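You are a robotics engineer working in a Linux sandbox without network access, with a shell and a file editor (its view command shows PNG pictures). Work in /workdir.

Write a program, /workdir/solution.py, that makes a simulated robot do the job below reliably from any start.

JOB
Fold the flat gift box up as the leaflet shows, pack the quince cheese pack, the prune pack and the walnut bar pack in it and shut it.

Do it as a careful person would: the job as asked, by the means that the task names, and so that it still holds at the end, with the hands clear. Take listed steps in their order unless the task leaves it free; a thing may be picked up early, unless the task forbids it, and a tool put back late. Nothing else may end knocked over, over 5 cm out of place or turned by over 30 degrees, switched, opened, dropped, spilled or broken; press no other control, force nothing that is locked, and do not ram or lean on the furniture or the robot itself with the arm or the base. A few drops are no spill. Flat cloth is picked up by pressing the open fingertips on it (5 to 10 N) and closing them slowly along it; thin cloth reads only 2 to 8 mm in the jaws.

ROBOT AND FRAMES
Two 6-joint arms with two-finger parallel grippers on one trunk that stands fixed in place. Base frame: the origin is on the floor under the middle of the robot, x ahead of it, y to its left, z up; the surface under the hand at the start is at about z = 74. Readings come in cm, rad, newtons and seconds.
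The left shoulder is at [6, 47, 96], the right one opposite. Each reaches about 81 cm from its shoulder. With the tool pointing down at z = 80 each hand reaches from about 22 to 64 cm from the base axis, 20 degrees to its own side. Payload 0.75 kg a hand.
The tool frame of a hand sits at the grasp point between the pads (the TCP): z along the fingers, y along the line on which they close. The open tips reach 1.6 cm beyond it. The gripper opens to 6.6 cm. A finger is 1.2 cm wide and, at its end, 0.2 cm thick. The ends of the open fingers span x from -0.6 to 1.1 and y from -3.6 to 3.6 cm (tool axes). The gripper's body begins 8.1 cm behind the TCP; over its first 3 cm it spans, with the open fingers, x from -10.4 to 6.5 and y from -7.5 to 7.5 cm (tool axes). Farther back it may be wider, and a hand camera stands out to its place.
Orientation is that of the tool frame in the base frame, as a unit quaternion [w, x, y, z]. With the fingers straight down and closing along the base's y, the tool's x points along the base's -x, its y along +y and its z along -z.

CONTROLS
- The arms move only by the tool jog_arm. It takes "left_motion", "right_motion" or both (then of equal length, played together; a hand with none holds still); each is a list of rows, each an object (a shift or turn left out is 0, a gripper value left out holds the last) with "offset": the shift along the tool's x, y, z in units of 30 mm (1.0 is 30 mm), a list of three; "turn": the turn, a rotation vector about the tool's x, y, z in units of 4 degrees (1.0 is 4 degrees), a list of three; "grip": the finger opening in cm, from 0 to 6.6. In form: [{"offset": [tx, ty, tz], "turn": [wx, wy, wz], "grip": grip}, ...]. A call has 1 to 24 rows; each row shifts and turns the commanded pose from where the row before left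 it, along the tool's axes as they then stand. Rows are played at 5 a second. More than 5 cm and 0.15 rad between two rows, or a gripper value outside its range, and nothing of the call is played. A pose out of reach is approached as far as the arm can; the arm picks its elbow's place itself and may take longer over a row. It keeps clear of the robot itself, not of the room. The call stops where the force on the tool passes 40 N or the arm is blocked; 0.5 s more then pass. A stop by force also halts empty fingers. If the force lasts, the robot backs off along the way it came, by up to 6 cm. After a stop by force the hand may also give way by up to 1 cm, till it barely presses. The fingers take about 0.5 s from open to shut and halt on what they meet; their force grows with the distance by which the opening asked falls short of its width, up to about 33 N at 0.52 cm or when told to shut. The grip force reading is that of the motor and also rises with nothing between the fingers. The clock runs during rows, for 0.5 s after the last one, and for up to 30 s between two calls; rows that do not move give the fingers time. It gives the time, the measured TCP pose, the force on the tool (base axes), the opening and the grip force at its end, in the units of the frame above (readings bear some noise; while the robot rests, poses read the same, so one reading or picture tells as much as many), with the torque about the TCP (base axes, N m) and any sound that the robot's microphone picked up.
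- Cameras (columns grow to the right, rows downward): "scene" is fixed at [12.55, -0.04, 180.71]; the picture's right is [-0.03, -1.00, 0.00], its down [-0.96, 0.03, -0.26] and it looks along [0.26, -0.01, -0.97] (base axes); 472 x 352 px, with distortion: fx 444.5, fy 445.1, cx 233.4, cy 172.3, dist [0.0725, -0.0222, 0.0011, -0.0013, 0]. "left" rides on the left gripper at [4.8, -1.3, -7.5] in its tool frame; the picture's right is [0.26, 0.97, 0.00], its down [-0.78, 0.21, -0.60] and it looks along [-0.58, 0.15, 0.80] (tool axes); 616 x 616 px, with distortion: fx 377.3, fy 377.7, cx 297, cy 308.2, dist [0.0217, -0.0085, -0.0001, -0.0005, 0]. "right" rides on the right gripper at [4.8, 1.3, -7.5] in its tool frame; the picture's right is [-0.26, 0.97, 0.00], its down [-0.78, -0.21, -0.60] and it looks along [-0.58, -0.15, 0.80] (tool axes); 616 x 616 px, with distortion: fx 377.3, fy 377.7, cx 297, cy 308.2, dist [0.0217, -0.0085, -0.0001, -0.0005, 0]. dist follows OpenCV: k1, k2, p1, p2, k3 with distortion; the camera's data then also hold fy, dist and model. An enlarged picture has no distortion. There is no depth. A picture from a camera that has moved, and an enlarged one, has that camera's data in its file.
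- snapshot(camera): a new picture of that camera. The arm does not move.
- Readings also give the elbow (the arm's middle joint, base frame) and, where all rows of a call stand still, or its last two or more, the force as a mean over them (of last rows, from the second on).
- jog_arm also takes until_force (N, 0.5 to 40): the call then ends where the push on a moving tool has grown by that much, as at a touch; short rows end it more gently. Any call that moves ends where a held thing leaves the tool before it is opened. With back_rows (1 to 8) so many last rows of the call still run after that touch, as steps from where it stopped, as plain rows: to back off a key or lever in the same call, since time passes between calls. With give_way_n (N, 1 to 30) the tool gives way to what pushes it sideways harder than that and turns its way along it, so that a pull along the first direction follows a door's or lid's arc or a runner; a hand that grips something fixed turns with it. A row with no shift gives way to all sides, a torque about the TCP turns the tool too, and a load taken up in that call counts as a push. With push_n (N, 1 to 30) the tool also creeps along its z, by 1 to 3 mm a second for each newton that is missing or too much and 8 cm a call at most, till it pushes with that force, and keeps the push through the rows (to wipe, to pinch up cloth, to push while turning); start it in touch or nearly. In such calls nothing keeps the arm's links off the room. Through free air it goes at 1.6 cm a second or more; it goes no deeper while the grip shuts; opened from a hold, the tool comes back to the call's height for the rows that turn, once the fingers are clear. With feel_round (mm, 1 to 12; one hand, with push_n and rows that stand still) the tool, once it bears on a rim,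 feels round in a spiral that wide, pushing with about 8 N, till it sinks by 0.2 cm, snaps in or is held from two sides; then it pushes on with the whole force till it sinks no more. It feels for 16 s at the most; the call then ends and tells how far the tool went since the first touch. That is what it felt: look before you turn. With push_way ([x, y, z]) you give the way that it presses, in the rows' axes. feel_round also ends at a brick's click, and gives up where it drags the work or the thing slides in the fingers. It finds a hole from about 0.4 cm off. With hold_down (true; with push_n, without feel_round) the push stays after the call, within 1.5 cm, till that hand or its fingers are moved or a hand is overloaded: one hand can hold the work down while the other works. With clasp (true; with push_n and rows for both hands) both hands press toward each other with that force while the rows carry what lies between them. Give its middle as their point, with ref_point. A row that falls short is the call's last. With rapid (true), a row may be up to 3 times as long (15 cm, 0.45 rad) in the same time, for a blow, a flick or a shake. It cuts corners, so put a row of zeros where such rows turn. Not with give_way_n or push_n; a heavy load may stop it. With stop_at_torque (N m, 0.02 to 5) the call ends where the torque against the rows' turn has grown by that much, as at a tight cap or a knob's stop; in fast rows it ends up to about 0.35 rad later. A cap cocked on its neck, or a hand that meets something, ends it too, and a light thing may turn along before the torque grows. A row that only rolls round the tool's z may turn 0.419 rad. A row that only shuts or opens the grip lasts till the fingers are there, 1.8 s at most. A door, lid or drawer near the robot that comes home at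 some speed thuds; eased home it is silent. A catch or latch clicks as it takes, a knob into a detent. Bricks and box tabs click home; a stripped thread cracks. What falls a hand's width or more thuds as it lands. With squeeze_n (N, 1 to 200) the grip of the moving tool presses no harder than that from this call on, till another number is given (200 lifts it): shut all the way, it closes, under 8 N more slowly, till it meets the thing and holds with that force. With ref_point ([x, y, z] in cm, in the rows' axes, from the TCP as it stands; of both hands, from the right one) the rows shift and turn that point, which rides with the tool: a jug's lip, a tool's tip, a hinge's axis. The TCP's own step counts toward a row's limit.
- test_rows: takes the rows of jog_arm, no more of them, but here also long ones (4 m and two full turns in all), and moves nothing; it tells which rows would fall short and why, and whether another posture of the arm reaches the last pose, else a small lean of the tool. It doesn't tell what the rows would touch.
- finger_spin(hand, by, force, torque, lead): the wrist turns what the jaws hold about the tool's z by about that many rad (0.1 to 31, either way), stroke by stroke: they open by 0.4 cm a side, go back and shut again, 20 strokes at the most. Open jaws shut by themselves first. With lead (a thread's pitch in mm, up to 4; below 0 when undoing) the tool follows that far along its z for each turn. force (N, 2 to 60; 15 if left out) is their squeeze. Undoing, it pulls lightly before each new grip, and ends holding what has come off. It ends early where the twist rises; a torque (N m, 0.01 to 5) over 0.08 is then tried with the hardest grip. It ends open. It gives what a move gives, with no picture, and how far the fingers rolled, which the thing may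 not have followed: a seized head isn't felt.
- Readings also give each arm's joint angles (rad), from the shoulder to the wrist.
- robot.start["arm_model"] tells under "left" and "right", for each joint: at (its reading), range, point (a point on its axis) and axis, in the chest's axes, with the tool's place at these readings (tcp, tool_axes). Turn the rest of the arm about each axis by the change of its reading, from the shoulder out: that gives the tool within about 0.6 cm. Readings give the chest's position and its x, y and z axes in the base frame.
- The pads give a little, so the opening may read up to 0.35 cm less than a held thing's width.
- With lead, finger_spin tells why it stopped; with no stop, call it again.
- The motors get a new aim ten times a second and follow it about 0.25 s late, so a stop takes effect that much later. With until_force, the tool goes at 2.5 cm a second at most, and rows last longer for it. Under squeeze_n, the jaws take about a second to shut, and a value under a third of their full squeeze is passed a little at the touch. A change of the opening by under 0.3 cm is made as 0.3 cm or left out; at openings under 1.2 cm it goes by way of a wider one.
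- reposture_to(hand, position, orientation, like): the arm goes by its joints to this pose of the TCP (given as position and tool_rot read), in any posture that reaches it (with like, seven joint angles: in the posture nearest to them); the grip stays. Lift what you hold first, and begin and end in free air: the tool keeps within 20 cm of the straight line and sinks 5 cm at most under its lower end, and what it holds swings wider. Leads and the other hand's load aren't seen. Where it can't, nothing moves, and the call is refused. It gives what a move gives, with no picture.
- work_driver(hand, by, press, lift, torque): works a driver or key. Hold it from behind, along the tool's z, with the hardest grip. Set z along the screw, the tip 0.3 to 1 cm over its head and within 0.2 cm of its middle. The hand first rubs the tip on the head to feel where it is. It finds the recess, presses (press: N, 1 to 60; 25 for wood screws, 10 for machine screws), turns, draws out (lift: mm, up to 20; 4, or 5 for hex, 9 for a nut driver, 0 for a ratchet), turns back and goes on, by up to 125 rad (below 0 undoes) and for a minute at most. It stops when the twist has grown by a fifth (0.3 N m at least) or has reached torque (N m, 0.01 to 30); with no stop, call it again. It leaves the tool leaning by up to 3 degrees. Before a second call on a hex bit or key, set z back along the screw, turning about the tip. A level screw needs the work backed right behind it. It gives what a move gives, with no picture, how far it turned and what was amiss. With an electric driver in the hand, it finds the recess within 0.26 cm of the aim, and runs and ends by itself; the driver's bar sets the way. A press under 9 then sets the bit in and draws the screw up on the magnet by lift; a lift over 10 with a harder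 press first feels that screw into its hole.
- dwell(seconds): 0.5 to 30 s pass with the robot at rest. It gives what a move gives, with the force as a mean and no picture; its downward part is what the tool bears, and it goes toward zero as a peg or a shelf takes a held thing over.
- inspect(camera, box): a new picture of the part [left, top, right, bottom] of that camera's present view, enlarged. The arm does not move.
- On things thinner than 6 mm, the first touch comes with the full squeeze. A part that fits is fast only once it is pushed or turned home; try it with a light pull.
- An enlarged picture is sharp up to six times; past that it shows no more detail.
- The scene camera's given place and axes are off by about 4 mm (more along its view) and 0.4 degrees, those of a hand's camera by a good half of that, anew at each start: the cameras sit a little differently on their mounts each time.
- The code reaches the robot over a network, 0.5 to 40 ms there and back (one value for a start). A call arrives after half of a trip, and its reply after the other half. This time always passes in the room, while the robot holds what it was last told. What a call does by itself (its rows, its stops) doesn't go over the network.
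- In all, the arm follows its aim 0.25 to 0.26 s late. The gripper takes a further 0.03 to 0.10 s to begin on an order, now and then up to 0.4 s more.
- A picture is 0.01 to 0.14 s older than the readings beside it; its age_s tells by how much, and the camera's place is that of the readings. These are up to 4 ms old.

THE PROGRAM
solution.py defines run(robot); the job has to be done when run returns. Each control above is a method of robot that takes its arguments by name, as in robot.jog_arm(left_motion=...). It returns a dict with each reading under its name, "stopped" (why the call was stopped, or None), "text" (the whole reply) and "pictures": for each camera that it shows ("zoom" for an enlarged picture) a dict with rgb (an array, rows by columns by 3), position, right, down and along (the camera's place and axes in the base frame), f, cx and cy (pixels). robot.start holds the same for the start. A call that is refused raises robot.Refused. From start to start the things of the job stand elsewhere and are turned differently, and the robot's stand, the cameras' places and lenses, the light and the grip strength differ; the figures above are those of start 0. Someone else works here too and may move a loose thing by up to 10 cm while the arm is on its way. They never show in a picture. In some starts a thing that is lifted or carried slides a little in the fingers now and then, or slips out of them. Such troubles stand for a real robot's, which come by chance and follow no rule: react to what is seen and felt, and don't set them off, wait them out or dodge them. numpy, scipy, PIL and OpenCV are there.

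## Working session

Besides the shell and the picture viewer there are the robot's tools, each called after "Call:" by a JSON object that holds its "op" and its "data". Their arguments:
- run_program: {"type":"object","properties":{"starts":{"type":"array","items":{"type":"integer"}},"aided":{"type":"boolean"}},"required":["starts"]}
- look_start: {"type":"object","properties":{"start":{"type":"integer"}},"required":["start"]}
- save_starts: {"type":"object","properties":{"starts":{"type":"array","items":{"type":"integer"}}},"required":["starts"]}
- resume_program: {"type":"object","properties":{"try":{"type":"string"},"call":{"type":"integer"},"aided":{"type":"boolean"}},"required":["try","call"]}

Start 0 reads:
clock: 0.0
left_position: [34.13, 9.24, 103.4]
left_tool_rot: [-0.006, 0.003, 1.0, 0.009]
left_force: [-0.6, -0.5, 0.2]
left_wrist_torque: [0.04, 0.01, 0.0]
left_gripper_width: 6.6
left_grasp_force: 0.0
left_joint angles: [0.93, 0.417, 0.0, 1.075, 0.0, 1.672, 0.925]
left_elbow: [16.51, 32.9, 121.0]
right_position: [46.73, -35.3, 98.58]
right_tool_rot: [-0.01, -0.001, 1.0, -0.003]
right_force: [1.5, 0.1, 0.7]
right_wrist_torque: [0.0, -0.03, -0.03]
right_gripper_width: 6.6
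right_grasp_force: 0.2
right_joint angles: [0.279, 0.251, 0.0, 1.487, 0.0, 1.424, 0.278]
right_elbow: [18.71, -43.3, 123.6]
chest position: [-0.0, 0.01, 96.0]
chest axes: [[1.0, 0.0, 0.0], [0.0, 1.0, 0.0], [0.0, 0.0, 1.0]]
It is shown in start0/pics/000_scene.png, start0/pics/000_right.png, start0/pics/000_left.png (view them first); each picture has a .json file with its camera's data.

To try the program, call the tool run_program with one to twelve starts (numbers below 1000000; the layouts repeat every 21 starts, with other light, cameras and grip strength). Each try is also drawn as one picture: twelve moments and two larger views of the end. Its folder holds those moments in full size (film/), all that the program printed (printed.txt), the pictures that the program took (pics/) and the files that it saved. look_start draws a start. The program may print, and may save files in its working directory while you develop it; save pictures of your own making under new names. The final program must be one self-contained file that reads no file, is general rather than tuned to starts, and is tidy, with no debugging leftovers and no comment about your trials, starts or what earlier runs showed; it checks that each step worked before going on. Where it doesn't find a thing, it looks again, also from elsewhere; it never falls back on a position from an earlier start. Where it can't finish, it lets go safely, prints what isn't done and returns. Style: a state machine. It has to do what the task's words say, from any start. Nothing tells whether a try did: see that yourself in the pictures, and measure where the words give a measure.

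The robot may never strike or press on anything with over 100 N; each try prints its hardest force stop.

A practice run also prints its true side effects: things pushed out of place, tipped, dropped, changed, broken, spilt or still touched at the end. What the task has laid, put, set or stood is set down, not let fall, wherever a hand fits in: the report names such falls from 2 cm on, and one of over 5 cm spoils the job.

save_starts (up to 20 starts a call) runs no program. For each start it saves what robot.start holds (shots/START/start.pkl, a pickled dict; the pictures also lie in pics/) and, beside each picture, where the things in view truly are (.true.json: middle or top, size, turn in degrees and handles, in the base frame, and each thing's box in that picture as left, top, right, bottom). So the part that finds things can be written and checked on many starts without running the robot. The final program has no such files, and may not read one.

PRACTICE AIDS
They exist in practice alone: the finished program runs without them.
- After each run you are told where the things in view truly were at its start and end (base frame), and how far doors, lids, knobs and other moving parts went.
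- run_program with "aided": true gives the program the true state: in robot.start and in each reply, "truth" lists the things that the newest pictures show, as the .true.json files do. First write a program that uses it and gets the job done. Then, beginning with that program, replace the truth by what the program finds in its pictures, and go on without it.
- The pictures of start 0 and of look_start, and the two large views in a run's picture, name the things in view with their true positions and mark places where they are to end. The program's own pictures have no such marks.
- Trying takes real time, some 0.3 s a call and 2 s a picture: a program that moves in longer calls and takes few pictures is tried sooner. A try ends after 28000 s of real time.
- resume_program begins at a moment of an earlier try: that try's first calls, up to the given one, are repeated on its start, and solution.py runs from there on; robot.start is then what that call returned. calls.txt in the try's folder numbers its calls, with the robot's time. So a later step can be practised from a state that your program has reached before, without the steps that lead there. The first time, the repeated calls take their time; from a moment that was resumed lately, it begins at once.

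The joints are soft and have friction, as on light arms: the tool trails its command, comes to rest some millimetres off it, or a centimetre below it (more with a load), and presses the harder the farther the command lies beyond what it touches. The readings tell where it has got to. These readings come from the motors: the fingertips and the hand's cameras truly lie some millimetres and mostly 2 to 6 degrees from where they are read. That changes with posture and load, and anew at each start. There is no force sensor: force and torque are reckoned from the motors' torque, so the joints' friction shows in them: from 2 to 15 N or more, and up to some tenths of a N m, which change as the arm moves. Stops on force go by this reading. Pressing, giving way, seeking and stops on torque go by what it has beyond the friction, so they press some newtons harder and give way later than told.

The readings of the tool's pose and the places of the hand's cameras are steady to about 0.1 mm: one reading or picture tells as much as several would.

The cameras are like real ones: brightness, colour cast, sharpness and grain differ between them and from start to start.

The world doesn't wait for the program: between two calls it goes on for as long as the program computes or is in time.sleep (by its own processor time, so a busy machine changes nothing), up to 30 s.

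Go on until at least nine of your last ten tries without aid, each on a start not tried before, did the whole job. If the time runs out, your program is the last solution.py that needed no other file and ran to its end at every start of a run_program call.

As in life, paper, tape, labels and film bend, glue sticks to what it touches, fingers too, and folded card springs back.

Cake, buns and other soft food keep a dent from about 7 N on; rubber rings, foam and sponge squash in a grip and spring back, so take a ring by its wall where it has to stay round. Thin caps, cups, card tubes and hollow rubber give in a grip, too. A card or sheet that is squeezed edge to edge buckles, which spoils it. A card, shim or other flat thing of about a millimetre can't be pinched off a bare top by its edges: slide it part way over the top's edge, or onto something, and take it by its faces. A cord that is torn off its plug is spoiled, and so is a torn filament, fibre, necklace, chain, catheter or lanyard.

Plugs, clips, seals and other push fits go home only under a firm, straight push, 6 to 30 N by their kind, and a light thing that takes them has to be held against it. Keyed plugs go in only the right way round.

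```bash
cd /workdir; ls -laR . | head -50; cat start0/pics/*.json; nproc; free -g; python3 -c "import numpy, scipy, cv2, PIL; print(numpy.__version__, scipy.__version__, cv2.__version__, PIL.__version__)"
```

```text
.:
total 16
drwxr-xr-x  4 agent agent 4096 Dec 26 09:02 .
drwxr-xr-x 22 root  root  4096 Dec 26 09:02 ..
drwxr-xr-x  2 agent agent 4096 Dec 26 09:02 pics
drwxr-xr-x  3 agent agent 4096 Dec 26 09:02 start0

./pics:
total 8
drwxr-xr-x 2 agent agent 4096 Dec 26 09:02 .
drwxr-xr-x 4 agent agent 4096 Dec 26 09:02 ..

./start0:
total 12
drwxr-xr-x 3 agent agent 4096 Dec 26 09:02 .
drwxr-xr-x 4 agent agent 4096 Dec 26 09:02 ..
drwxr-xr-x 2 agent agent 4096 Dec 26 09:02 pics

./start0/pics:
total 1236
drwxr-xr-x 2 agent agent   4096 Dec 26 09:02 .
drwxr-xr-x 3 agent agent   4096 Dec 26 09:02 ..
-rw-r--r-- 1 agent agent    274 Jan  1  1970 000_left.json
-rw-r--r-- 1 agent agent 550320 Jan  1  1970 000_left.png
-rw-r--r-- 1 agent agent    277 Jan  1  1970 000_right.json
-rw-r--r-- 1 agent agent 447611 Jan  1  1970 000_right.png
-rw-r--r-- 1 agent agent    276 Jan  1  1970 000_scene.json
-rw-r--r-- 1 agent agent 239030 Jan  1  1970 000_scene.png
{"position": [29.43, 7.86, 110.97], "right": [-0.2512, 0.9677, 0.0203], "down": [0.784, 0.1912, 0.5906], "along": [0.5676, 0.1642, -0.8067], "f": 377.3, "cx": 297.0, "cy": 308.2, "fy": 377.7, "dist": [0.0217, -0.0085, -0.0001, -0.0005, 0], "model": "radial", "age_s": 0.048}{"position": [42.18, -33.94, 106.18], "right": [0.2547, 0.967, -0.0105], "down": [0.7873, -0.201, 0.5828], "along": [0.5615, -0.1566, -0.8126], "f": 377.3, "cx": 297.0, "cy": 308.2, "fy": 377.7, "dist": [0.0217, -0.0085, -0.0001, -0.0005, 0], "model": "radial", "age_s": 0.024}{"position": [12.55, -0.04, 180.71], "right": [-0.0323, -0.9995, 0.0], "down": [-0.9648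, 0.0312, -0.2611], "along": [0.2609, -0.0084, -0.9653], "f": 444.5, "cx": 233.4, "cy": 172.3, "fy": 445.1, "dist": [0.0725, -0.0222, 0.0011, -0.0013, 0], "model": "radial", "age_s": 0.092}2
               total        used        free      shared  buff/cache   available
Mem:               3           0           3           0           0           3
Swap:              0           0           0
2.3.5 1.16.1 4.12.0 12.3.0
```

View /workdir/start0/pics/000_scene.png

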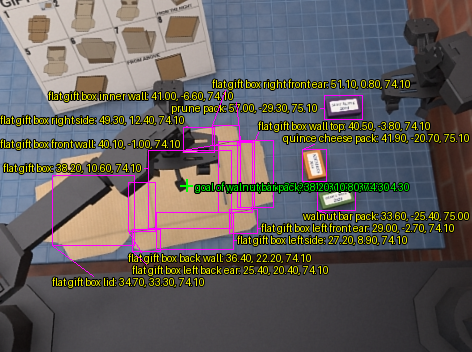

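View /workdir/start0/pics/000_right.png

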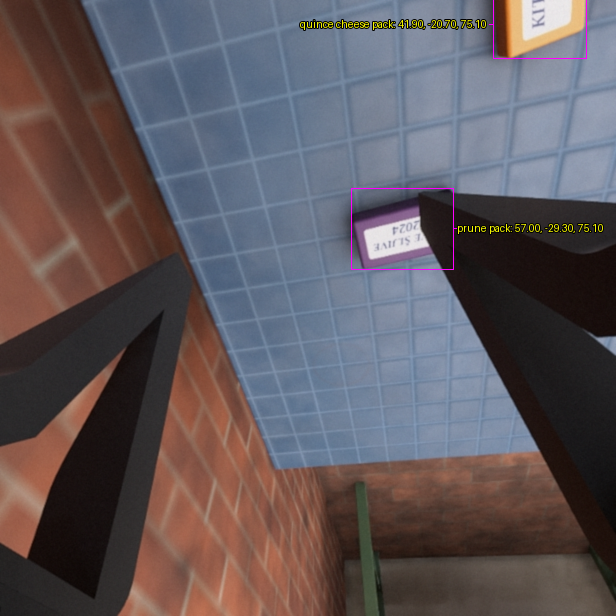

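View /workdir/start0/pics/000_left.png

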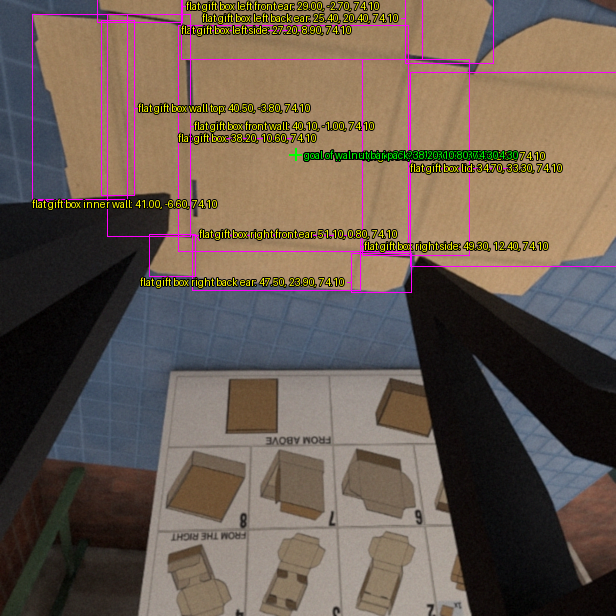

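Call:
{"op": "save_starts", "data": {"starts": [0,1,2,3,4,5,6,7,8,9,10,11,12,13,14,15,16,17,18,19]}}

```text
shots/0: start.pkl, pics/000_scene.true.json, pics/000_right.true.json, pics/000_left.true.json
shots/1: start.pkl, pics/000_scene.true.json, pics/000_right.true.json, pics/000_left.true.json
shots/2: start.pkl, pics/000_scene.true.json, pics/000_right.true.json, pics/000_left.true.json
shots/3: start.pkl, pics/000_scene.true.json, pics/000_right.true.json, pics/000_left.true.json
shots/4: start.pkl, pics/000_scene.true.json, pics/000_right.true.json, pics/000_left.true.json
shots/5: start.pkl, pics/000_scene.true.json, pics/000_right.true.json, pics/000_left.true.json
shots/6: start.pkl, pics/000_scene.true.json, pics/000_right.true.json, pics/000_left.true.json
shots/7: start.pkl, pics/000_scene.true.json, pics/000_right.true.json, pics/000_left.true.json
shots/8: start.pkl, pics/000_scene.true.json, pics/000_right.true.json, pics/000_left.true.json
shots/9: start.pkl, pics/000_scene.true.json, pics/000_right.true.json, pics/000_left.true.json
shots/10: start.pkl, pics/000_scene.true.json, pics/000_right.true.json, pics/000_left.true.json
shots/11: start.pkl, pics/000_scene.true.json, pics/000_right.true.json, pics/000_left.true.json
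shots/12: start.pkl, pics/000_scene.true.json, pics/000_right.true.json, pics/000_left.true.json
shots/13: start.pkl, pics/000_scene.true.json, pics/000_right.true.json, pics/000_left.true.json
shots/14: start.pkl, pics/000_scene.true.json, pics/000_right.true.json, pics/000_left.true.json
shots/15: start.pkl, pics/000_scene.true.json, pics/000_right.true.json, pics/000_left.true.json
shots/16: start.pkl, pics/000_scene.true.json, pics/000_right.true.json, pics/000_left.true.json
shots/17: start.pkl, pics/000_scene.true.json, pics/000_right.true.json, pics/000_left.true.json
shots/18: start.pkl, pics/000_scene.true.json, pics/000_right.true.json, pics/000_left.true.json
shots/19: start.pkl, pics/000_scene.true.json, pics/000_right.true.json, pics/000_left.true.json
```

Call:
{"op": "save_starts", "data": {"starts": [20]}}

```text
shots/20: start.pkl, pics/000_scene.true.json, pics/000_right.true.json, pics/000_left.true.json
```

```bash
cd /workdir; ls -R shots/0; cat shots/0/pics/000_scene.true.json; python3 -c "
import pickle
d=pickle.load(open('shots/0/start.pkl','rb'))
for k,v in d.items():
    if k=='pictures':
        for c,p in v.items(): print(c,{a:(b if a!='rgb' else b.shape) for a,b in p.items()})
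    else: print(k,':',v)
"
```

```text
shots/0:
pics
start.pkl

shots/0/pics:
000_left.json
000_left.png
000_left.true.json
000_right.json
000_right.png
000_right.true.json
000_scene.json
000_scene.png
000_scene.true.json
{"time_s": 0.0, "things": [{"name": "flat gift box", "centre": [38.2, 10.6, 74.1], "size": [17.3, 18.3, 0.3], "yaw": 9.0, "tilt": 0, "foot_top_z": [74.0, 74.3], "box": [148, 150, 231, 228]}, {"name": "quince cheese pack", "centre": [41.9, -20.7, 75.1], "size": [7.0, 4.5, 2.2], "yaw": -172.0, "tilt": 0, "foot_top_z": [74.0, 76.2], "box": [302, 149, 326, 181]}, {"name": "flat gift box inside", "top": [38.2, 10.8, 74.3], "size": [14.6, 14.6], "yaw": 9.0}, {"name": "prune pack", "centre": [57.0, -29.3, 75.1], "size": [8.5, 4.8, 2.2], "yaw": -85.0, "tilt": 0, "foot_top_z": [74.0, 76.2], "box": [324, 95, 362, 119]}, {"name": "walnut bar pack", "centre": [33.6, -25.4, 75.0], "size": [8.0, 4.0, 2.0], "yaw": -78.0, "tilt": 0, "foot_top_z": [74.0, 76.0], "box": [317, 185, 355, 210]}, {"name": "flat gift box left side", "centre": [27.2, 8.9, 74.1], "moves": "turns", "axis": [-0.16, 0.99, 0.0], "pivot": [29.7, 9.3, 74.1], "now": 0.0, "shut_open": [90.0, 0.0], "box": [156, 212, 233, 249]}, {"name": "flat gift box front wall", "centre": [40.1, -1.0, 74.1], "moves": "turns", "axis": [-0.99, -0.16, 0.0], "pivot": [39.7, 1.6, 74.1], "now": -0.0, "shut_open": [90.0, 0.0], "box": [218, 141, 252, 212]}, {"name": "flat gift box back wall", "centre": [36.4, 22.2, 74.1], "moves": "turns", "axis": [0.99, 0.16, 0.0], "pivot": [36.8, 19.7, 74.1], "now": -0.0, "shut_open": [90.0, 0.0], "box": [128, 182, 155, 231]}, {"name": "flat gift box left front ear", "centre": [29.0, -2.7, 74.1], "handles": [[30.4, -4.8, 74.1]], "moves": "turns", "axis": [-0.99, -0.16, 0.0], "pivot": [28.5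, 0.1, 74.1], "now": -0.0, "shut_open": [90.0, 0.0], "box": [229, 209, 257, 233]}, {"name": "flat gift box left back ear", "centre": [25.4, 20.4, 74.1], "handles": [[26.0, 22.7, 74.1]], "moves": "turns", "axis": [0.99, 0.16, 0.0], "pivot": [25.7, 17.6, 74.1], "now": 0.0, "shut_open": [90.0, 0.0], "box": [132, 229, 160, 251]}, {"name": "flat gift box wall top", "centre": [40.5, -3.8, 74.1], "moves": "turns", "axis": [-0.99, -0.16, 0.0], "pivot": [40.5, -3.5, 74.1], "now": -0.0, "shut_open": [90.0, 0.0], "box": [237, 142, 254, 207]}, {"name": "flat gift box right side", "centre": [49.3, 12.4, 74.1], "moves": "turns", "axis": [0.16, -0.99, 0.0], "pivot": [46.8, 12.0, 74.1], "now": 0.0, "shut_open": [90.0, 0.0], "box": [183, 127, 214, 152]}, {"name": "flat gift box inner wall", "centre": [41.0, -6.6, 74.1], "handles": [[41.2, -8.3, 74.1]], "moves": "turns", "axis": [-0.99, -0.16, 0.0], "pivot": [40.6, -4.1, 74.1], "now": 0.0, "shut_open": [90.0, 0.0], "box": [240, 140, 273, 207]}, {"name": "flat gift box right front ear", "centre": [51.1, 0.8, 74.1], "handles": [[51.1, -1.6, 74.1]], "moves": "turns", "axis": [-0.99, -0.16, 0.0], "pivot": [50.8, 3.7, 74.1], "now": -0.0, "shut_open": [90.0, 0.0], "box": [212, 125, 239, 145]}, {"name": "flat gift box right back ear", "centre": [47.5, 23.9, 74.1], "handles": [[46.7, 26.0, 74.1]], "moves": "turns", "axis": [0.99, 0.16, 0.0], "pivot": [48.0, 21.1, 74.1], "now": 0.0, "shut_open": [90.0, 0.0]}, {"name": "flat gift box lid", "centre": [34.7, 33.3, 74.1], "moves": "turns", "axis": [0.99, 0.16, 0.0], "pivot": [36.0, 24.7, 74.1], "now": 0.0, "shut_open": [90.0, 0.0], "box": [52, 175, 134, 245]}]}stopped : None
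text : clock: 0.0
left_position: [34.13, 9.24, 103.4]
left_tool_rot: [-0.006, 0.003, 1.0, 0.009]
left_force: [-0.6, -0.5, 0.2]
left_wrist_torque: [0.04, 0.01, 0.0]
left_gripper_width: 6.6
left_grasp_force: 0.0
left_joint angles: [0.93, 0.417, 0.0, 1.075, 0.0, 1.672, 0.925]
left_elbow: [16.51, 32.9, 121.0]
right_position: [46.73, -35.3, 98.58]
right_tool_rot: [-0.01, -0.001, 1.0, -0.003]
right_force: [1.5, 0.1, 0.7]
right_wrist_torque: [0.0, -0.03, -0.03]
right_gripper_width: 6.6
right_grasp_force: 0.2
right_joint angles: [0.279, 0.251, 0.0, 1.487, 0.0, 1.424, 0.278]
right_elbow: [18.71, -43.3, 123.6]
chest position: [-0.0, 0.01, 96.0]
chest axes: [[1.0, 0.0, 0.0], [0.0, 1.0, 0.0], [0.0, 0.0, 1.0]]
clock : 0.0
left_position : [34.13, 9.24, 103.4]
left_tool_rot : [-0.006, 0.003, 1.0, 0.009]
left_force : [-0.6, -0.5, 0.2]
left_wrist_torque : [0.04, 0.01, 0.0]
left_gripper_width : 6.6
left_grasp_force : 0.0
left_joint angles : [0.93, 0.417, 0.0, 1.075, 0.0, 1.672, 0.925]
left_elbow : [16.51, 32.9, 121.0]
right_position : [46.73, -35.3, 98.58]
right_tool_rot : [-0.01, -0.001, 1.0, -0.003]
right_force : [1.5, 0.1, 0.7]
right_wrist_torque : [0.0, -0.03, -0.03]
right_gripper_width : 6.6
right_grasp_force : 0.2
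right_joint angles : [0.279, 0.251, 0.0, 1.487, 0.0, 1.424, 0.278]
right_elbow : [18.71, -43.3, 123.6]
chest position : [-0.0, 0.01, 96.0]
chest axes : [[1.0, 0.0, 0.0], [0.0, 1.0, 0.0], [0.0, 0.0, 1.0]]
scene {'position': array([ 1.2550e+01, -4.0000e-02,  1.8071e+02]), 'right': array([-0.0323, -0.9995,  0.    ]), 'down': array([-0.9648,  0.0312, -0.2611]), 'along': array([ 0.2609, -0.0084, -0.9653]), 'f': 444.5, 'cx': 233.4, 'cy': 172.3, 'fy': 445.1, 'dist': array([ 0.0725, -0.0222,  0.0011, -0.0013,  0.    ]), 'model': 'radial', 'age_s': 0.092, 'rgb': (352, 472, 3)}
right {'position': array([ 42.18, -33.94, 106.18]), 'right': array([ 0.2547,  0.967 , -0.0105]), 'down': array([ 0.7873, -0.201 ,  0.5828]), 'along': array([ 0.5615, -0.1566, -0.8126]), 'f': 377.3, 'cx': 297.0, 'cy': 308.2, 'fy': 377.7, 'dist': array([ 0.0217, -0.0085, -0.0001, -0.0005,  0.    ]), 'model': 'radial', 'age_s': 0.024, 'rgb': (616, 616, 3)}
left {'position': array([ 29.43,   7.86, 110.97]), 'right': array([-0.2512,  0.9677,  0.0203]), 'down': array([0.784 , 0.1912, 0.5906]), 'along': array([ 0.5676,  0.1642, -0.8067]), 'f': 377.3, 'cx': 297.0, 'cy': 308.2, 'fy': 377.7, 'dist': array([ 0.0217, -0.0085, -0.0001, -0.0005,  0.    ]), 'model': 'radial', 'age_s': 0.048, 'rgb': (616, 616, 3)}
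arm_model : {'left': {'at': [0.93044, 0.41766, 0.0, 1.07442, 0.00035, 1.67185, 0.92485], 'range': [[-3.05433, 3.05433], [-1.81514, 1.22173], [0.0, 0.0], [0.03491, 3.10669], [-3.05433, 3.05433], [-1.8326, 2.19911], [-3.05433, 3.05433]], 'point': [[6.0, 47.0, -4.8], [6.0, 47.0, 0.0], [6.0, 47.0, 0.0], [16.52, 32.88, 25.01], [28.43, 16.89, 26.58], [34.39, 8.89, 27.36], [34.25, 9.08, 16.89]], 'axis': [[0.0, 0.0, -1.0], [0.8019, 0.5974, 0.0], [0.0, 0.0, 0.0], [0.8019, 0.5974, 0.0], [-0.5956, 0.7994, -0.0786], [0.8019, 0.5974, -0.0003], [0.0137, -0.0178, 0.9997]], 'slides': [False, False, False, False, False, False, False], 'tcp': [34.12, 9.25, 7.39], 'tool_axes': [[-0.9999, 0.0048, 0.013], [0.005, 0.9998, 0.0177], [-0.0129, 0.0178, -0.9998]]}, 'right': {'at': [0.27995, 0.25133, 0.0, 1.48789, 0.00017, 1.42367, 0.27768], 'range': [[-3.05433, 3.05433], [-1.81514, 1.22173], [0.0, 0.0], [0.03491, 3.10669], [-3.05433, 3.05433], [-1.8326, 2.19911], [-3.05433, 3.05433]], 'point': [[6.0, -47.0, -4.81], [6.0, -47.0, 0.0], [6.0, -47.0, 0.0], [18.71, -43.34, 27.58], [37.66, -37.9, 24.23], [47.14, -35.17, 22.55], [46.92, -35.23, 12.08]], 'axis': [[0.0, 0.0, 1.0], [-0.2764, 0.9611, 0.0], [0.0, 0.0, 0.0], [-0.2764, 0.9611, 0.0], [0.9475, 0.2725, -0.1676], [-0.2764, 0.9611, 0.0001], [-0.0205, -0.0058, -0.9998]], 'slides': [False, False, False, False, False, False, False], 'tcp': [46.73, -35.29, 2.58], 'tool_axes': [[-0.9998, -0.0014, 0.0197], [-0.0015, 1.0, -0.0057], [-0.0197, -0.0058, -0.9998]]}}
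```

```bash
cd /workdir; cat > /tmp/mont.py <<'E'
import pickle, numpy as np, cv2, json
ims=[]
for s in range(21):
    d=pickle.load(open(f'shots/{s}/start.pkl','rb'))
    im=d['pictures']['scene']['rgb'].copy()
    cv2.putText(im,str(s),(5,340),0,0.8,(255,255,0),2)
    ims.append(im)
    t=json.load(open(f'shots/{s}/pics/000_scene.true.json'))['things']
    print(s, d['left_position'], d['right_position'], d['chest position'], d['pictures']['scene']['position'], im.shape)
    for x in t:
        if 'moves' not in x: print('    ',x['name'],x.get('centre',x.get('top')),x['size'],x['yaw'])
for k in range(2):
    sub=ims[k*12:(k+1)*12]
    while len(sub)<12: sub.append(np.zeros_like(ims[0]))
    m=np.vstack([np.hstack(sub[i*4:(i+1)*4]) for i in range(3)])
    cv2.imwrite(f'/tmp/m{k}.png',m[...,::-1])
E
python3 /tmp/mont.py
```

```text
0 [34.13, 9.24, 103.4] [46.73, -35.3, 98.58] [-0.0, 0.01, 96.0] [ 1.2550e+01 -4.0000e-02  1.8071e+02] (352, 472, 3)
     flat gift box [38.2, 10.6, 74.1] [17.3, 18.3, 0.3] 9.0
     quince cheese pack [41.9, -20.7, 75.1] [7.0, 4.5, 2.2] -172.0
     flat gift box inside [38.2, 10.8, 74.3] [14.6, 14.6] 9.0
     prune pack [57.0, -29.3, 75.1] [8.5, 4.8, 2.2] -85.0
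     walnut bar pack [33.6, -25.4, 75.0] [8.0, 4.0, 2.0] -78.0
1 [33.61, 10.9, 104.17] [41.3, -27.46, 103.09] [-0.01, 0.01, 96.0] [  7.81  13.68 179.66] (352, 472, 3)
     flat gift box [32.6, 11.4, 74.1] [17.3, 18.3, 0.3] -22.0
     quince cheese pack [25.2, -10.7, 75.1] [7.0, 4.5, 2.2] -13.0
     flat gift box inside [32.7, 11.5, 74.3] [14.6, 14.6] -22.0
     prune pack [47.1, -12.9, 75.1] [8.5, 4.8, 2.2] -25.0
     walnut bar pack [43.2, -27.1, 75.0] [8.0, 4.0, 2.0] 34.0
2 [28.64, -2.69, 98.16] [30.13, -43.82, 105.68] [0.02, -0.0, 95.98] [  2.25 -24.99 178.75] (352, 472, 3)
     flat gift box [32.3, 3.9, 74.1] [17.3, 18.3, 0.3] 11.0
     quince cheese pack [26.3, -44.6, 75.1] [7.0, 4.5, 2.2] 72.0
     flat gift box inside [32.3, 4.0, 74.3] [14.6, 14.6] 11.0
     prune pack [30.3, -29.4, 75.1] [8.5, 4.8, 2.2] -116.0
     walnut bar pack [43.8, -42.8, 75.0] [8.0, 4.0, 2.0] -3.0
     box leaflet [61.8, 4.0, 87.3] [42.0, 19.3, 26.5] -100.0
3 [34.78, 6.0, 99.12] [34.66, -23.32, 107.19] [0.01, 0.01, 96.0] [ 24.18  19.67 175.13] (352, 472, 3)
     flat gift box [39.6, 4.9, 74.1] [17.3, 18.3, 0.3] -27.0
     quince cheese pack [40.3, -20.4, 75.1] [7.0, 4.5, 2.2] -167.0
     flat gift box inside [39.7, 5.1, 74.3] [14.6, 14.6] -27.0
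     prune pack [28.4, -23.5, 75.1] [8.5, 4.8, 2.2] -88.0
     walnut bar pack [48.8, -29.6, 75.0] [8.0, 4.0, 2.0] -5.0
4 [34.32, 8.12, 99.75] [32.34, -14.13, 103.34] [0.01, -0.01, 96.0] [  5.04 -14.79 182.61] (352, 472, 3)
     flat gift box [33.0, 15.4, 74.1] [17.3, 18.3, 0.3] -26.0
     quince cheese pack [25.8, -31.3, 75.1] [7.0, 4.5, 2.2] 14.0
     flat gift box inside [33.1, 15.6, 74.3] [14.6, 14.6] -26.0
     prune pack [28.7, -18.6, 75.1] [8.5, 4.8, 2.2] -90.0
     walnut bar pack [42.6, -15.8, 75.0] [8.0, 4.0, 2.0] -29.0
5 [28.73, -1.51, 96.91] [29.55, -38.4, 101.29] [0.02, 0.0, 96.0] [  9.6   -2.47 181.05] (352, 472, 3)
     flat gift box [33.8, 5.1, 74.1] [17.3, 18.3, 0.3] -8.0
     quince cheese pack [29.9, -26.1, 75.1] [7.0, 4.5, 2.2] -164.0
     flat gift box inside [33.8, 5.3, 74.3] [14.6, 14.6] -8.0
     prune pack [32.3, -41.4, 75.1] [8.5, 4.8, 2.2] -73.0
     walnut bar pack [42.2, -21.0, 75.0] [8.0, 4.0, 2.0] 80.0
6 [34.37, 7.98, 102.51] [38.04, -31.19, 97.32] [0.01, 0.01, 96.0] [ 19.56  22.73 177.03] (352, 472, 3)
     flat gift box [40.5, 8.1, 74.1] [17.3, 18.3, 0.3] -19.0
     quince cheese pack [38.3, -21.9, 75.1] [7.0, 4.5, 2.2] 1.0
     flat gift box inside [40.5, 8.2, 74.3] [14.6, 14.6] -19.0
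     prune pack [40.8, -35.4, 75.1] [8.5, 4.8, 2.2] 69.0
     walnut bar pack [52.0, -18.3, 75.0] [8.0, 4.0, 2.0] -28.0
7 [34.47, 7.77, 101.58] [47.07, -35.16, 98.14] [0.01, -0.02, 96.01] [ 16.65 -29.35 173.82] (352, 472, 3)
     flat gift box [26.2, 8.6, 74.1] [17.3, 18.3, 0.3] -11.0
     quince cheese pack [26.8, -17.3, 75.1] [7.0, 4.5, 2.2] 14.0
     flat gift box inside [26.3, 8.8, 74.3] [14.6, 14.6] -11.0
     prune pack [30.2, -28.1, 75.1] [8.5, 4.8, 2.2] -146.0
     walnut bar pack [44.7, -28.8, 75.0] [8.0, 4.0, 2.0] -144.0
     box leaflet [62.3, 19.7, 87.3] [42.0, 19.3, 26.5] -73.0
8 [34.1, 9.46, 99.24] [35.62, -21.61, 97.32] [0.0, 0.01, 96.0] [ 22.1    3.37 187.32] (352, 472, 3)
     flat gift box [41.7, 14.9, 74.1] [17.3, 18.3, 0.3] 19.0
     quince cheese pack [51.5, -31.0, 75.1] [7.0, 4.5, 2.2] -104.0
     flat gift box inside [41.7, 15.0, 74.3] [14.6, 14.6] 19.0
     prune pack [39.8, -31.9, 75.1] [8.5, 4.8, 2.2] -149.0
     walnut bar pack [44.9, -17.0, 75.0] [8.0, 4.0, 2.0] 144.0
9 [34.27, 8.54, 103.0] [35.78, -26.47, 103.95] [0.01, 0.0, 96.0] [ 22.99  15.38 179.13] (352, 472, 3)
     flat gift box [46.2, 8.3, 74.1] [17.3, 18.3, 0.3] -14.0
     quince cheese pack [35.4, -18.5, 75.1] [7.0, 4.5, 2.2] -65.0
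     flat gift box inside [46.2, 8.5, 74.3] [14.6, 14.6] -14.0
     prune pack [41.1, -34.3, 75.1] [8.5, 4.8, 2.2] -165.0
     walnut bar pack [49.0, -23.1, 75.0] [8.0, 4.0, 2.0] 125.0
10 [28.89, 0.61, 103.87] [33.45, -34.81, 99.83] [-0.01, 0.02, 96.01] [  9.32 -14.17 177.45] (352, 472, 3)
     flat gift box [43.8, -0.8, 74.1] [17.3, 18.3, 0.3] 18.0
     quince cheese pack [26.1, -21.6, 75.1] [7.0, 4.5, 2.2] 92.0
     flat gift box inside [43.7, -0.6, 74.3] [14.6, 14.6] 18.0
     prune pack [38.3, -33.3, 75.1] [8.5, 4.8, 2.2] 83.0
     walnut bar pack [52.8, -30.9, 75.0] [8.0, 4.0, 2.0] -129.0
11 [34.82, 5.35, 100.82] [40.61, -35.33, 97.9] [0.0, -0.02, 95.99] [ 13.88   8.55 185.82] (352, 472, 3)
     flat gift box [35.4, 10.3, 74.1] [17.3, 18.3, 0.3] -28.0
     quince cheese pack [26.6, -18.5, 75.1] [7.0, 4.5, 2.2] -26.0
     flat gift box inside [35.5, 10.4, 74.3] [14.6, 14.6] -28.0
     prune pack [56.6, -30.6, 75.1] [8.5, 4.8, 2.2] 46.0
     walnut bar pack [43.4, -16.1, 75.0] [8.0, 4.0, 2.0] 82.0
12 [28.83, 2.19, 106.31] [32.87, -25.79, 103.92] [-0.02, 0.0, 96.01] [ 17.08  37.69 176.92] (352, 472, 3)
     flat gift box [44.8, 9.1, 74.1] [17.3, 18.3, 0.3] 17.0
     quince cheese pack [26.4, -35.2, 75.1] [7.0, 4.5, 2.2] -54.0
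     flat gift box inside [44.7, 9.2, 74.3] [14.6, 14.6] 17.0
     prune pack [46.2, -30.2, 75.1] [8.5, 4.8, 2.2] -14.0
     walnut bar pack [25.2, -8.9, 75.0] [8.0, 4.0, 2.0] -92.0
13 [27.56, 8.85, 107.24] [39.06, -14.31, 97.11] [0.01, 0.0, 96.02] [  3.89  -1.25 177.94] (352, 472, 3)
     flat gift box [34.7, 21.3, 74.1] [17.3, 18.3, 0.3] -9.0
     quince cheese pack [26.4, -19.4, 75.1] [7.0, 4.5, 2.2] 146.0
     flat gift box inside [34.7, 21.4, 74.3] [14.6, 14.6] -9.0
     prune pack [37.3, -14.6, 75.1] [8.5, 4.8, 2.2] -95.0
     walnut bar pack [54.0, -13.6, 75.0] [8.0, 4.0, 2.0] 131.0
14 [34.75, 6.0, 102.4] [34.26, -24.0, 105.49] [0.0, 0.0, 96.02] [ 10.1  -11.9  184.13] (352, 472, 3)
     flat gift box [39.3, 8.3, 74.1] [17.3, 18.3, 0.3] 17.0
     quince cheese pack [27.4, -14.0, 75.1] [7.0, 4.5, 2.2] -124.0
     flat gift box inside [39.2, 8.4, 74.3] [14.6, 14.6] 17.0
     prune pack [29.5, -43.2, 75.1] [8.5, 4.8, 2.2] 66.0
     walnut bar pack [36.3, -29.9, 75.0] [8.0, 4.0, 2.0] 30.0
15 [34.06, 9.5, 102.42] [46.79, -35.11, 100.02] [-0.01, 0.0, 95.99] [  6.95 -15.   177.33] (352, 472, 3)
     flat gift box [43.8, 8.0, 74.1] [17.3, 18.3, 0.3] 11.0
     quince cheese pack [25.9, -15.4, 75.1] [7.0, 4.5, 2.2] -45.0
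     flat gift box inside [43.7, 8.2, 74.3] [14.6, 14.6] 11.0
     prune pack [28.5, -35.7, 75.1] [8.5, 4.8, 2.2] 92.0
     walnut bar pack [56.9, -24.0, 75.0] [8.0, 4.0, 2.0] 30.0
16 [38.27, 16.73, 96.68] [31.95, -15.07, 106.63] [0.01, 0.0, 96.0] [  9.95  82.05 146.57] (352, 472, 3)
     flat gift box [50.8, 21.3, 74.1] [17.3, 18.3, 0.3] -9.0
     quince cheese pack [40.8, -30.9, 75.1] [7.0, 4.5, 2.2] -174.0
     flat gift box inside [50.8, 21.5, 74.3] [14.6, 14.6] -9.0
     prune pack [41.0, -13.5, 75.1] [8.5, 4.8, 2.2] 131.0
     walnut bar pack [57.1, -10.8, 75.0] [8.0, 4.0, 2.0] 104.0
17 [27.72, 8.46, 104.72] [37.34, -18.57, 100.33] [-0.01, 0.0, 96.01] [ -0.74 -14.59 214.14] (352, 472, 3)
     flat gift box [37.3, 17.4, 74.1] [17.3, 18.3, 0.3] -12.0
     quince cheese pack [50.9, -29.9, 75.1] [7.0, 4.5, 2.2] 108.0
     flat gift box inside [37.3, 17.6, 74.3] [14.6, 14.6] -12.0
     prune pack [44.9, -6.6, 75.1] [8.5, 4.8, 2.2] -62.0
     walnut bar pack [33.0, -20.3, 75.0] [8.0, 4.0, 2.0] 159.0
     box leaflet [71.0, 3.5, 87.3] [42.0, 19.3, 26.5] -83.0
18 [28.53, 4.89, 105.78] [37.57, -28.93, 104.25] [-0.01, 0.01, 96.01] [ 22.74  71.27 150.13] (352, 472, 3)
     flat gift box [36.9, 8.2, 74.1] [17.3, 18.3, 0.3] 2.0
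     quince cheese pack [35.8, -31.6, 75.1] [7.0, 4.5, 2.2] -73.0
     flat gift box inside [36.9, 8.4, 74.3] [14.6, 14.6] 2.0
     prune pack [28.4, -18.6, 75.1] [8.5, 4.8, 2.2] -156.0
     walnut bar pack [44.8, -29.8, 75.0] [8.0, 4.0, 2.0] -92.0
19 [35.07, 3.7, 102.97] [38.98, -32.95, 99.32] [0.02, -0.02, 96.0] [ 10.2  103.62 157.39] (352, 472, 3)
     flat gift box [33.7, 0.7, 74.1] [17.3, 18.3, 0.3] -8.0
     quince cheese pack [36.8, -26.0, 75.1] [7.0, 4.5, 2.2] 161.0
     flat gift box inside [33.7, 0.9, 74.3] [14.6, 14.6] -8.0
     prune pack [25.8, -24.1, 75.1] [8.5, 4.8, 2.2] 44.0
     walnut bar pack [55.1, -28.4, 75.0] [8.0, 4.0, 2.0] -42.0
20 [35.08, 4.05, 99.32] [41.08, -32.7, 102.91] [-0.0, 0.01, 96.01] [  5.99 -14.5  180.79] (352, 472, 3)
     flat gift box [40.3, 4.9, 74.1] [17.3, 18.3, 0.3] -25.0
     quince cheese pack [48.0, -30.5, 75.1] [7.0, 4.5, 2.2] 119.0
     flat gift box inside [40.4, 5.1, 74.3] [14.6, 14.6] -25.0
     prune pack [27.6, -31.6, 75.1] [8.5, 4.8, 2.2] -82.0
     walnut bar pack [38.8, -40.8, 75.0] [8.0, 4.0, 2.0] 23.0
```

View /tmp/m0.png

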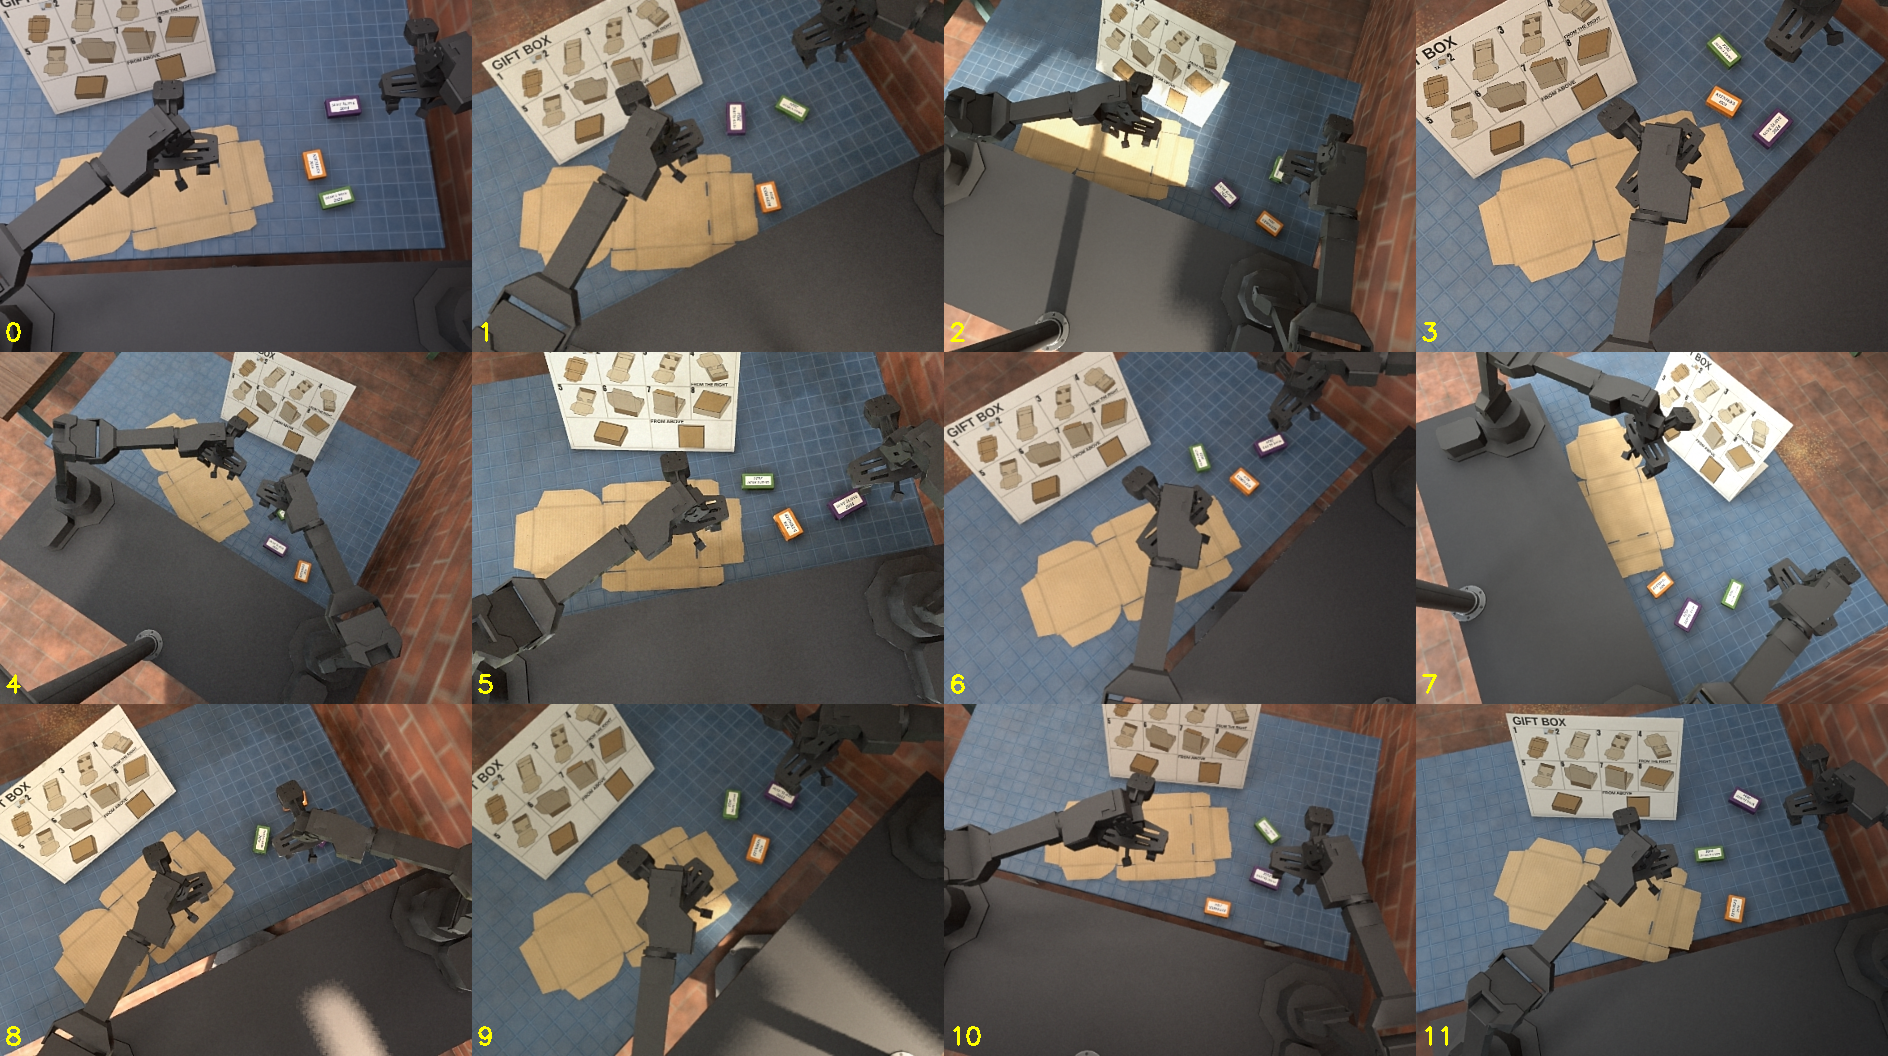

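View /tmp/m1.png

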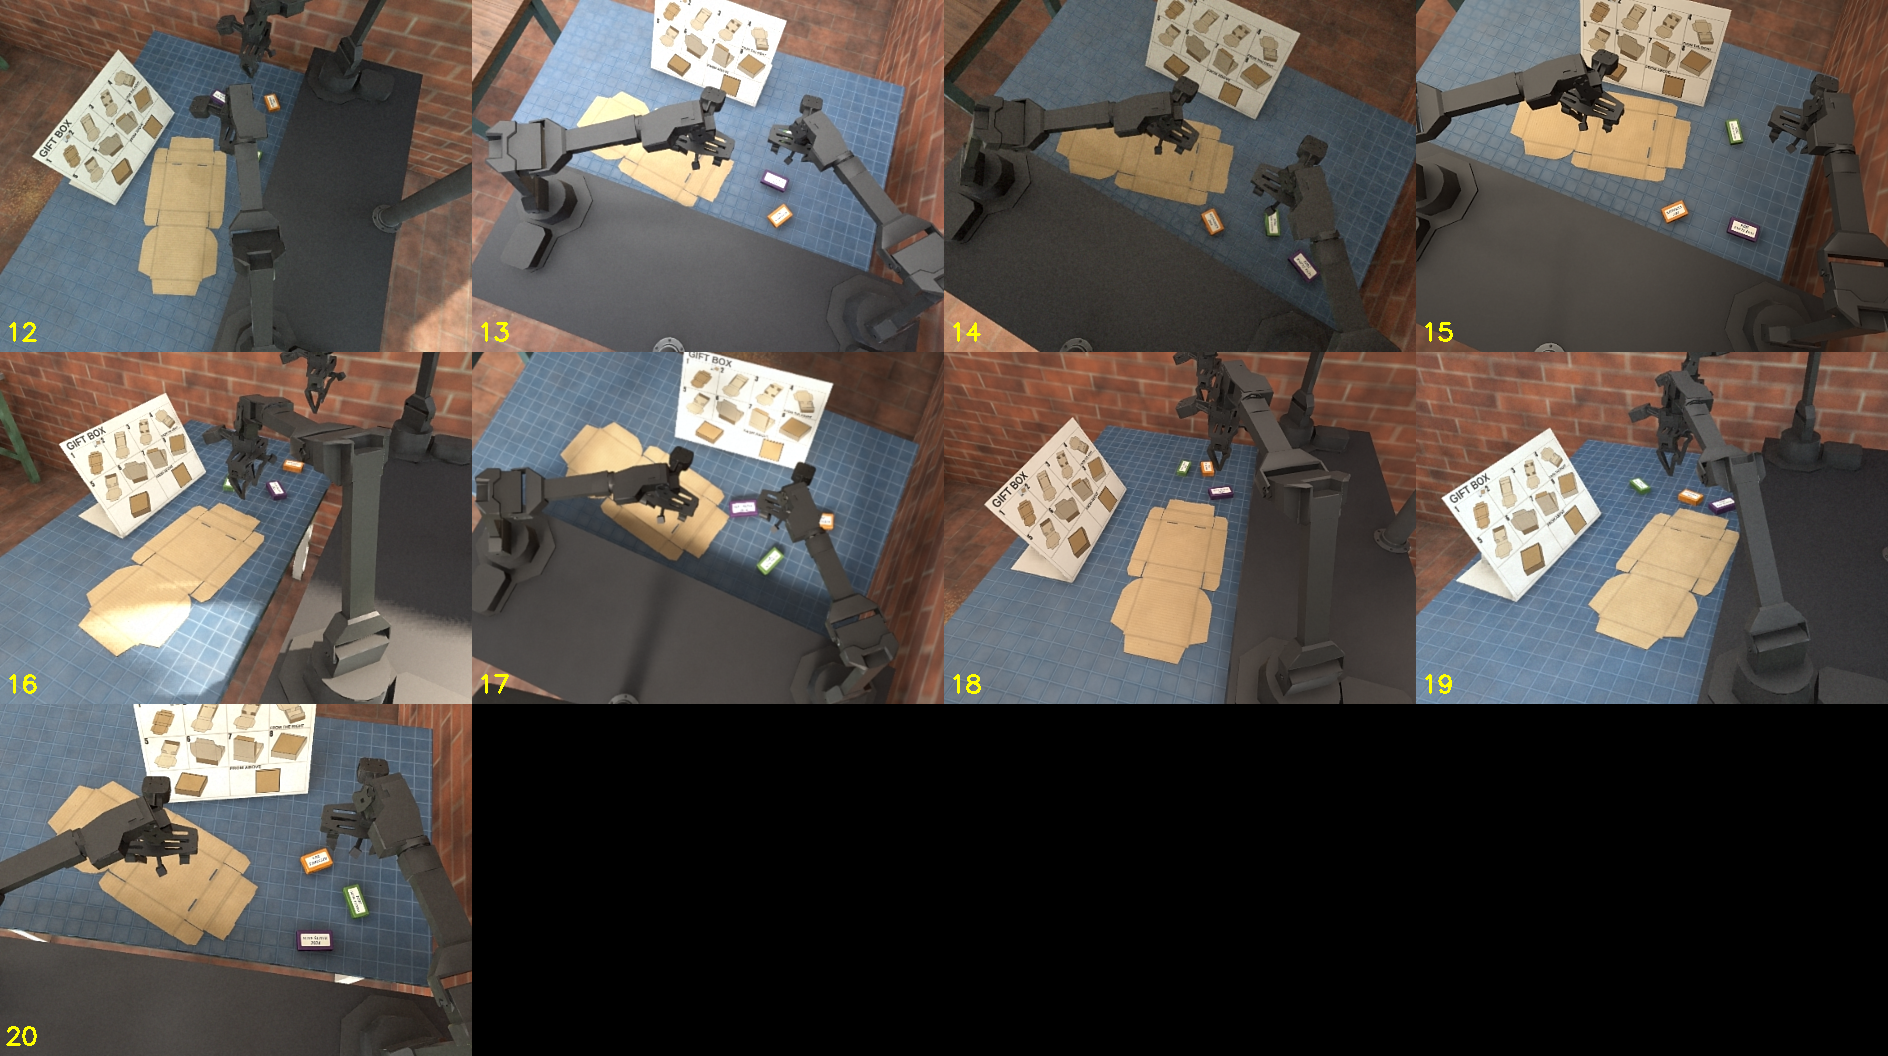

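```bash
cd /workdir; cat > solution.py <<'E'
import numpy as np, cv2
def run(robot):
    r=robot.inspect(camera="scene", box=[80,0,290,130])
    print(r['text'])
    print({k:v for k,v in r['pictures']['zoom'].items() if k!='rgb'}, r['pictures']['zoom']['rgb'].shape)
    for i,b in enumerate([[85,15,185,85],[175,15,275,85],[90,55,190,125],[175,55,275,125]]):
        r=robot.inspect(camera="scene", box=b)
    print([x for x in dir(robot) if not x.startswith('_')])
E
```

```text
(no output)
```

Call:
{"op": "run_program", "data": {"starts": [11], "aided": true}}

```text
start 11: the program ran to its end; ended at 0 s after 5 calls; force stops 0; side effects: none; picture: runs/003_start11/film.png
truly, at the start (base frame, cm): flat gift box middle [35.4, 10.3, 74.1], turned -28.0 degrees; quince cheese pack middle [26.6, -18.5, 75.1], turned -26.0 degrees; flat gift box inside top [35.5, 10.4, 74.3], turned -28.0 degrees; prune pack middle [56.6, -30.6, 75.1], turned 46.0 degrees; walnut bar pack middle [43.4, -16.1, 75.0], turned 82.0 degrees; flat gift box front wall middle [29.9, -0.1, 74.1], turned to -0.0 degrees (shut 90.0, open 0.0); flat gift box wall top middle [28.6, -2.6, 74.1], turned to -0.0 degrees (shut 90.0, open 0.0); flat gift box right side middle [45.3, 5.0, 74.1], turned to 0.0 degrees (shut 90.0, open 0.0); flat gift box right front ear middle [39.8, -5.3, 74.1], turned to -0.0 degrees (shut 90.0, open 0.0); flat gift box inner wall middle [27.2, -5.1, 74.1], turned to 0.0 degrees (shut 90.0, open 0.0); flat gift box left side middle [25.5, 15.6, 74.1], turned to -0.0 degrees (shut 90.0, open 0.0); flat gift box left front ear middle [20.0, 5.2, 74.1], turned to -0.0 degrees (shut 90.0, open 0.0); flat gift box back wall middle [41.0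, 20.6, 74.1], turned to -0.0 degrees (shut 90.0, open 0.0); flat gift box right back ear middle [50.8, 15.3, 74.1], turned to 0.0 degrees (shut 90.0, open 0.0); flat gift box left back ear middle [31.0, 25.9, 74.1], turned to 0.0 degrees (shut 90.0, open 0.0); flat gift box lid middle [46.2, 30.5, 74.1], turned to 0.0 degrees (shut 90.0, open 0.0)
truly, at the end (base frame, cm): flat gift box middle [35.4, 10.3, 74.1], turned -28.0 degrees; quince cheese pack middle [26.6, -18.5, 75.1], turned -26.0 degrees; flat gift box inside top [35.5, 10.4, 74.3], turned -28.0 degrees; prune pack middle [56.6, -30.6, 75.1], turned 46.0 degrees; walnut bar pack middle [43.4, -16.1, 75.0], turned 82.0 degrees; flat gift box front wall middle [29.9, -0.1, 74.1], turned to -0.0 degrees (shut 90.0, open 0.0); flat gift box wall top middle [28.6, -2.6, 74.1], turned to -0.0 degrees (shut 90.0, open 0.0); flat gift box right side middle [45.3, 5.0, 74.1], turned to 0.0 degrees (shut 90.0, open 0.0); flat gift box right front ear middle [39.8, -5.3, 74.1], turned to -0.0 degrees (shut 90.0, open 0.0); flat gift box inner wall middle [27.2, -5.1, 74.1], turned to 0.0 degrees (shut 90.0, open 0.0); flat gift box left side middle [25.5, 15.6, 74.1], turned to -0.0 degrees (shut 90.0, open 0.0); flat gift box left front ear middle [20.0, 5.2, 74.1], turned to -0.0 degrees (shut 90.0, open 0.0); flat gift box back wall middle [41.0, 20.6, 74.1], turned to -0.0 degrees (shut 90.0, open 0.0); flat gift box right back ear middle [50.8, 15.3, 74.1], turned to 0.0 degrees (shut 90.0, open 0.0); flat gift box left back ear middle [31.0, 25.9, 74.1], turned to 0.0 degrees (shut 90.0, open 0.0); flat gift box lid middle [46.2, 30.5, 74.1], turned to 0.0 degrees (shut 90.0, open 0.0)
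truly, parts that move: flat gift box front wall turns from 90 (shut) to 0 (open) degrees: -0 at the start, -0 to -0 on the way, -0 at the end; flat gift box wall top turns from 90 (shut) to 0 (open) degrees: -0 at the start, -0 to -0 on the way, -0 at the end; flat gift box right side turns from 90 (shut) to 0 (open) degrees: 0 at the start, 0 to 0 on the way, 0 at the end; flat gift box right front ear turns from 90 (shut) to 0 (open) degrees: -0 at the start, -0 to -0 on the way, -0 at the end; flat gift box inner wall turns from 90 (shut) to 0 (open) degrees: 0 at the start, 0 to 0 on the way, 0 at the end; flat gift box left side turns from 90 (shut) to 0 (open) degrees: -0 at the start, -0 to -0 on the way, -0 at the end; flat gift box left front ear turns from 90 (shut) to 0 (open) degrees: -0 at the start, -0 to -0 on the way, -0 at the end; flat gift box back wall turns from 90 (shut) to 0 (open) degrees: -0 at the start, -0 to -0 on the way, -0 at the end
2.27 times; it has an f, cx and cy of its own
{'position': array([ 13.88,   8.55, 185.82]), 'right': array([-0.2424, -0.9702,  0.    ]), 'down': array([-0.9412,  0.2352, -0.2427]), 'along': array([ 0.2355, -0.0588, -0.9701]), 'f': 929.3, 'cx': 343.7, 'cy': 402.2, 'age_s': 0.126} (351, 472, 3)
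['Refused', 'start']
```

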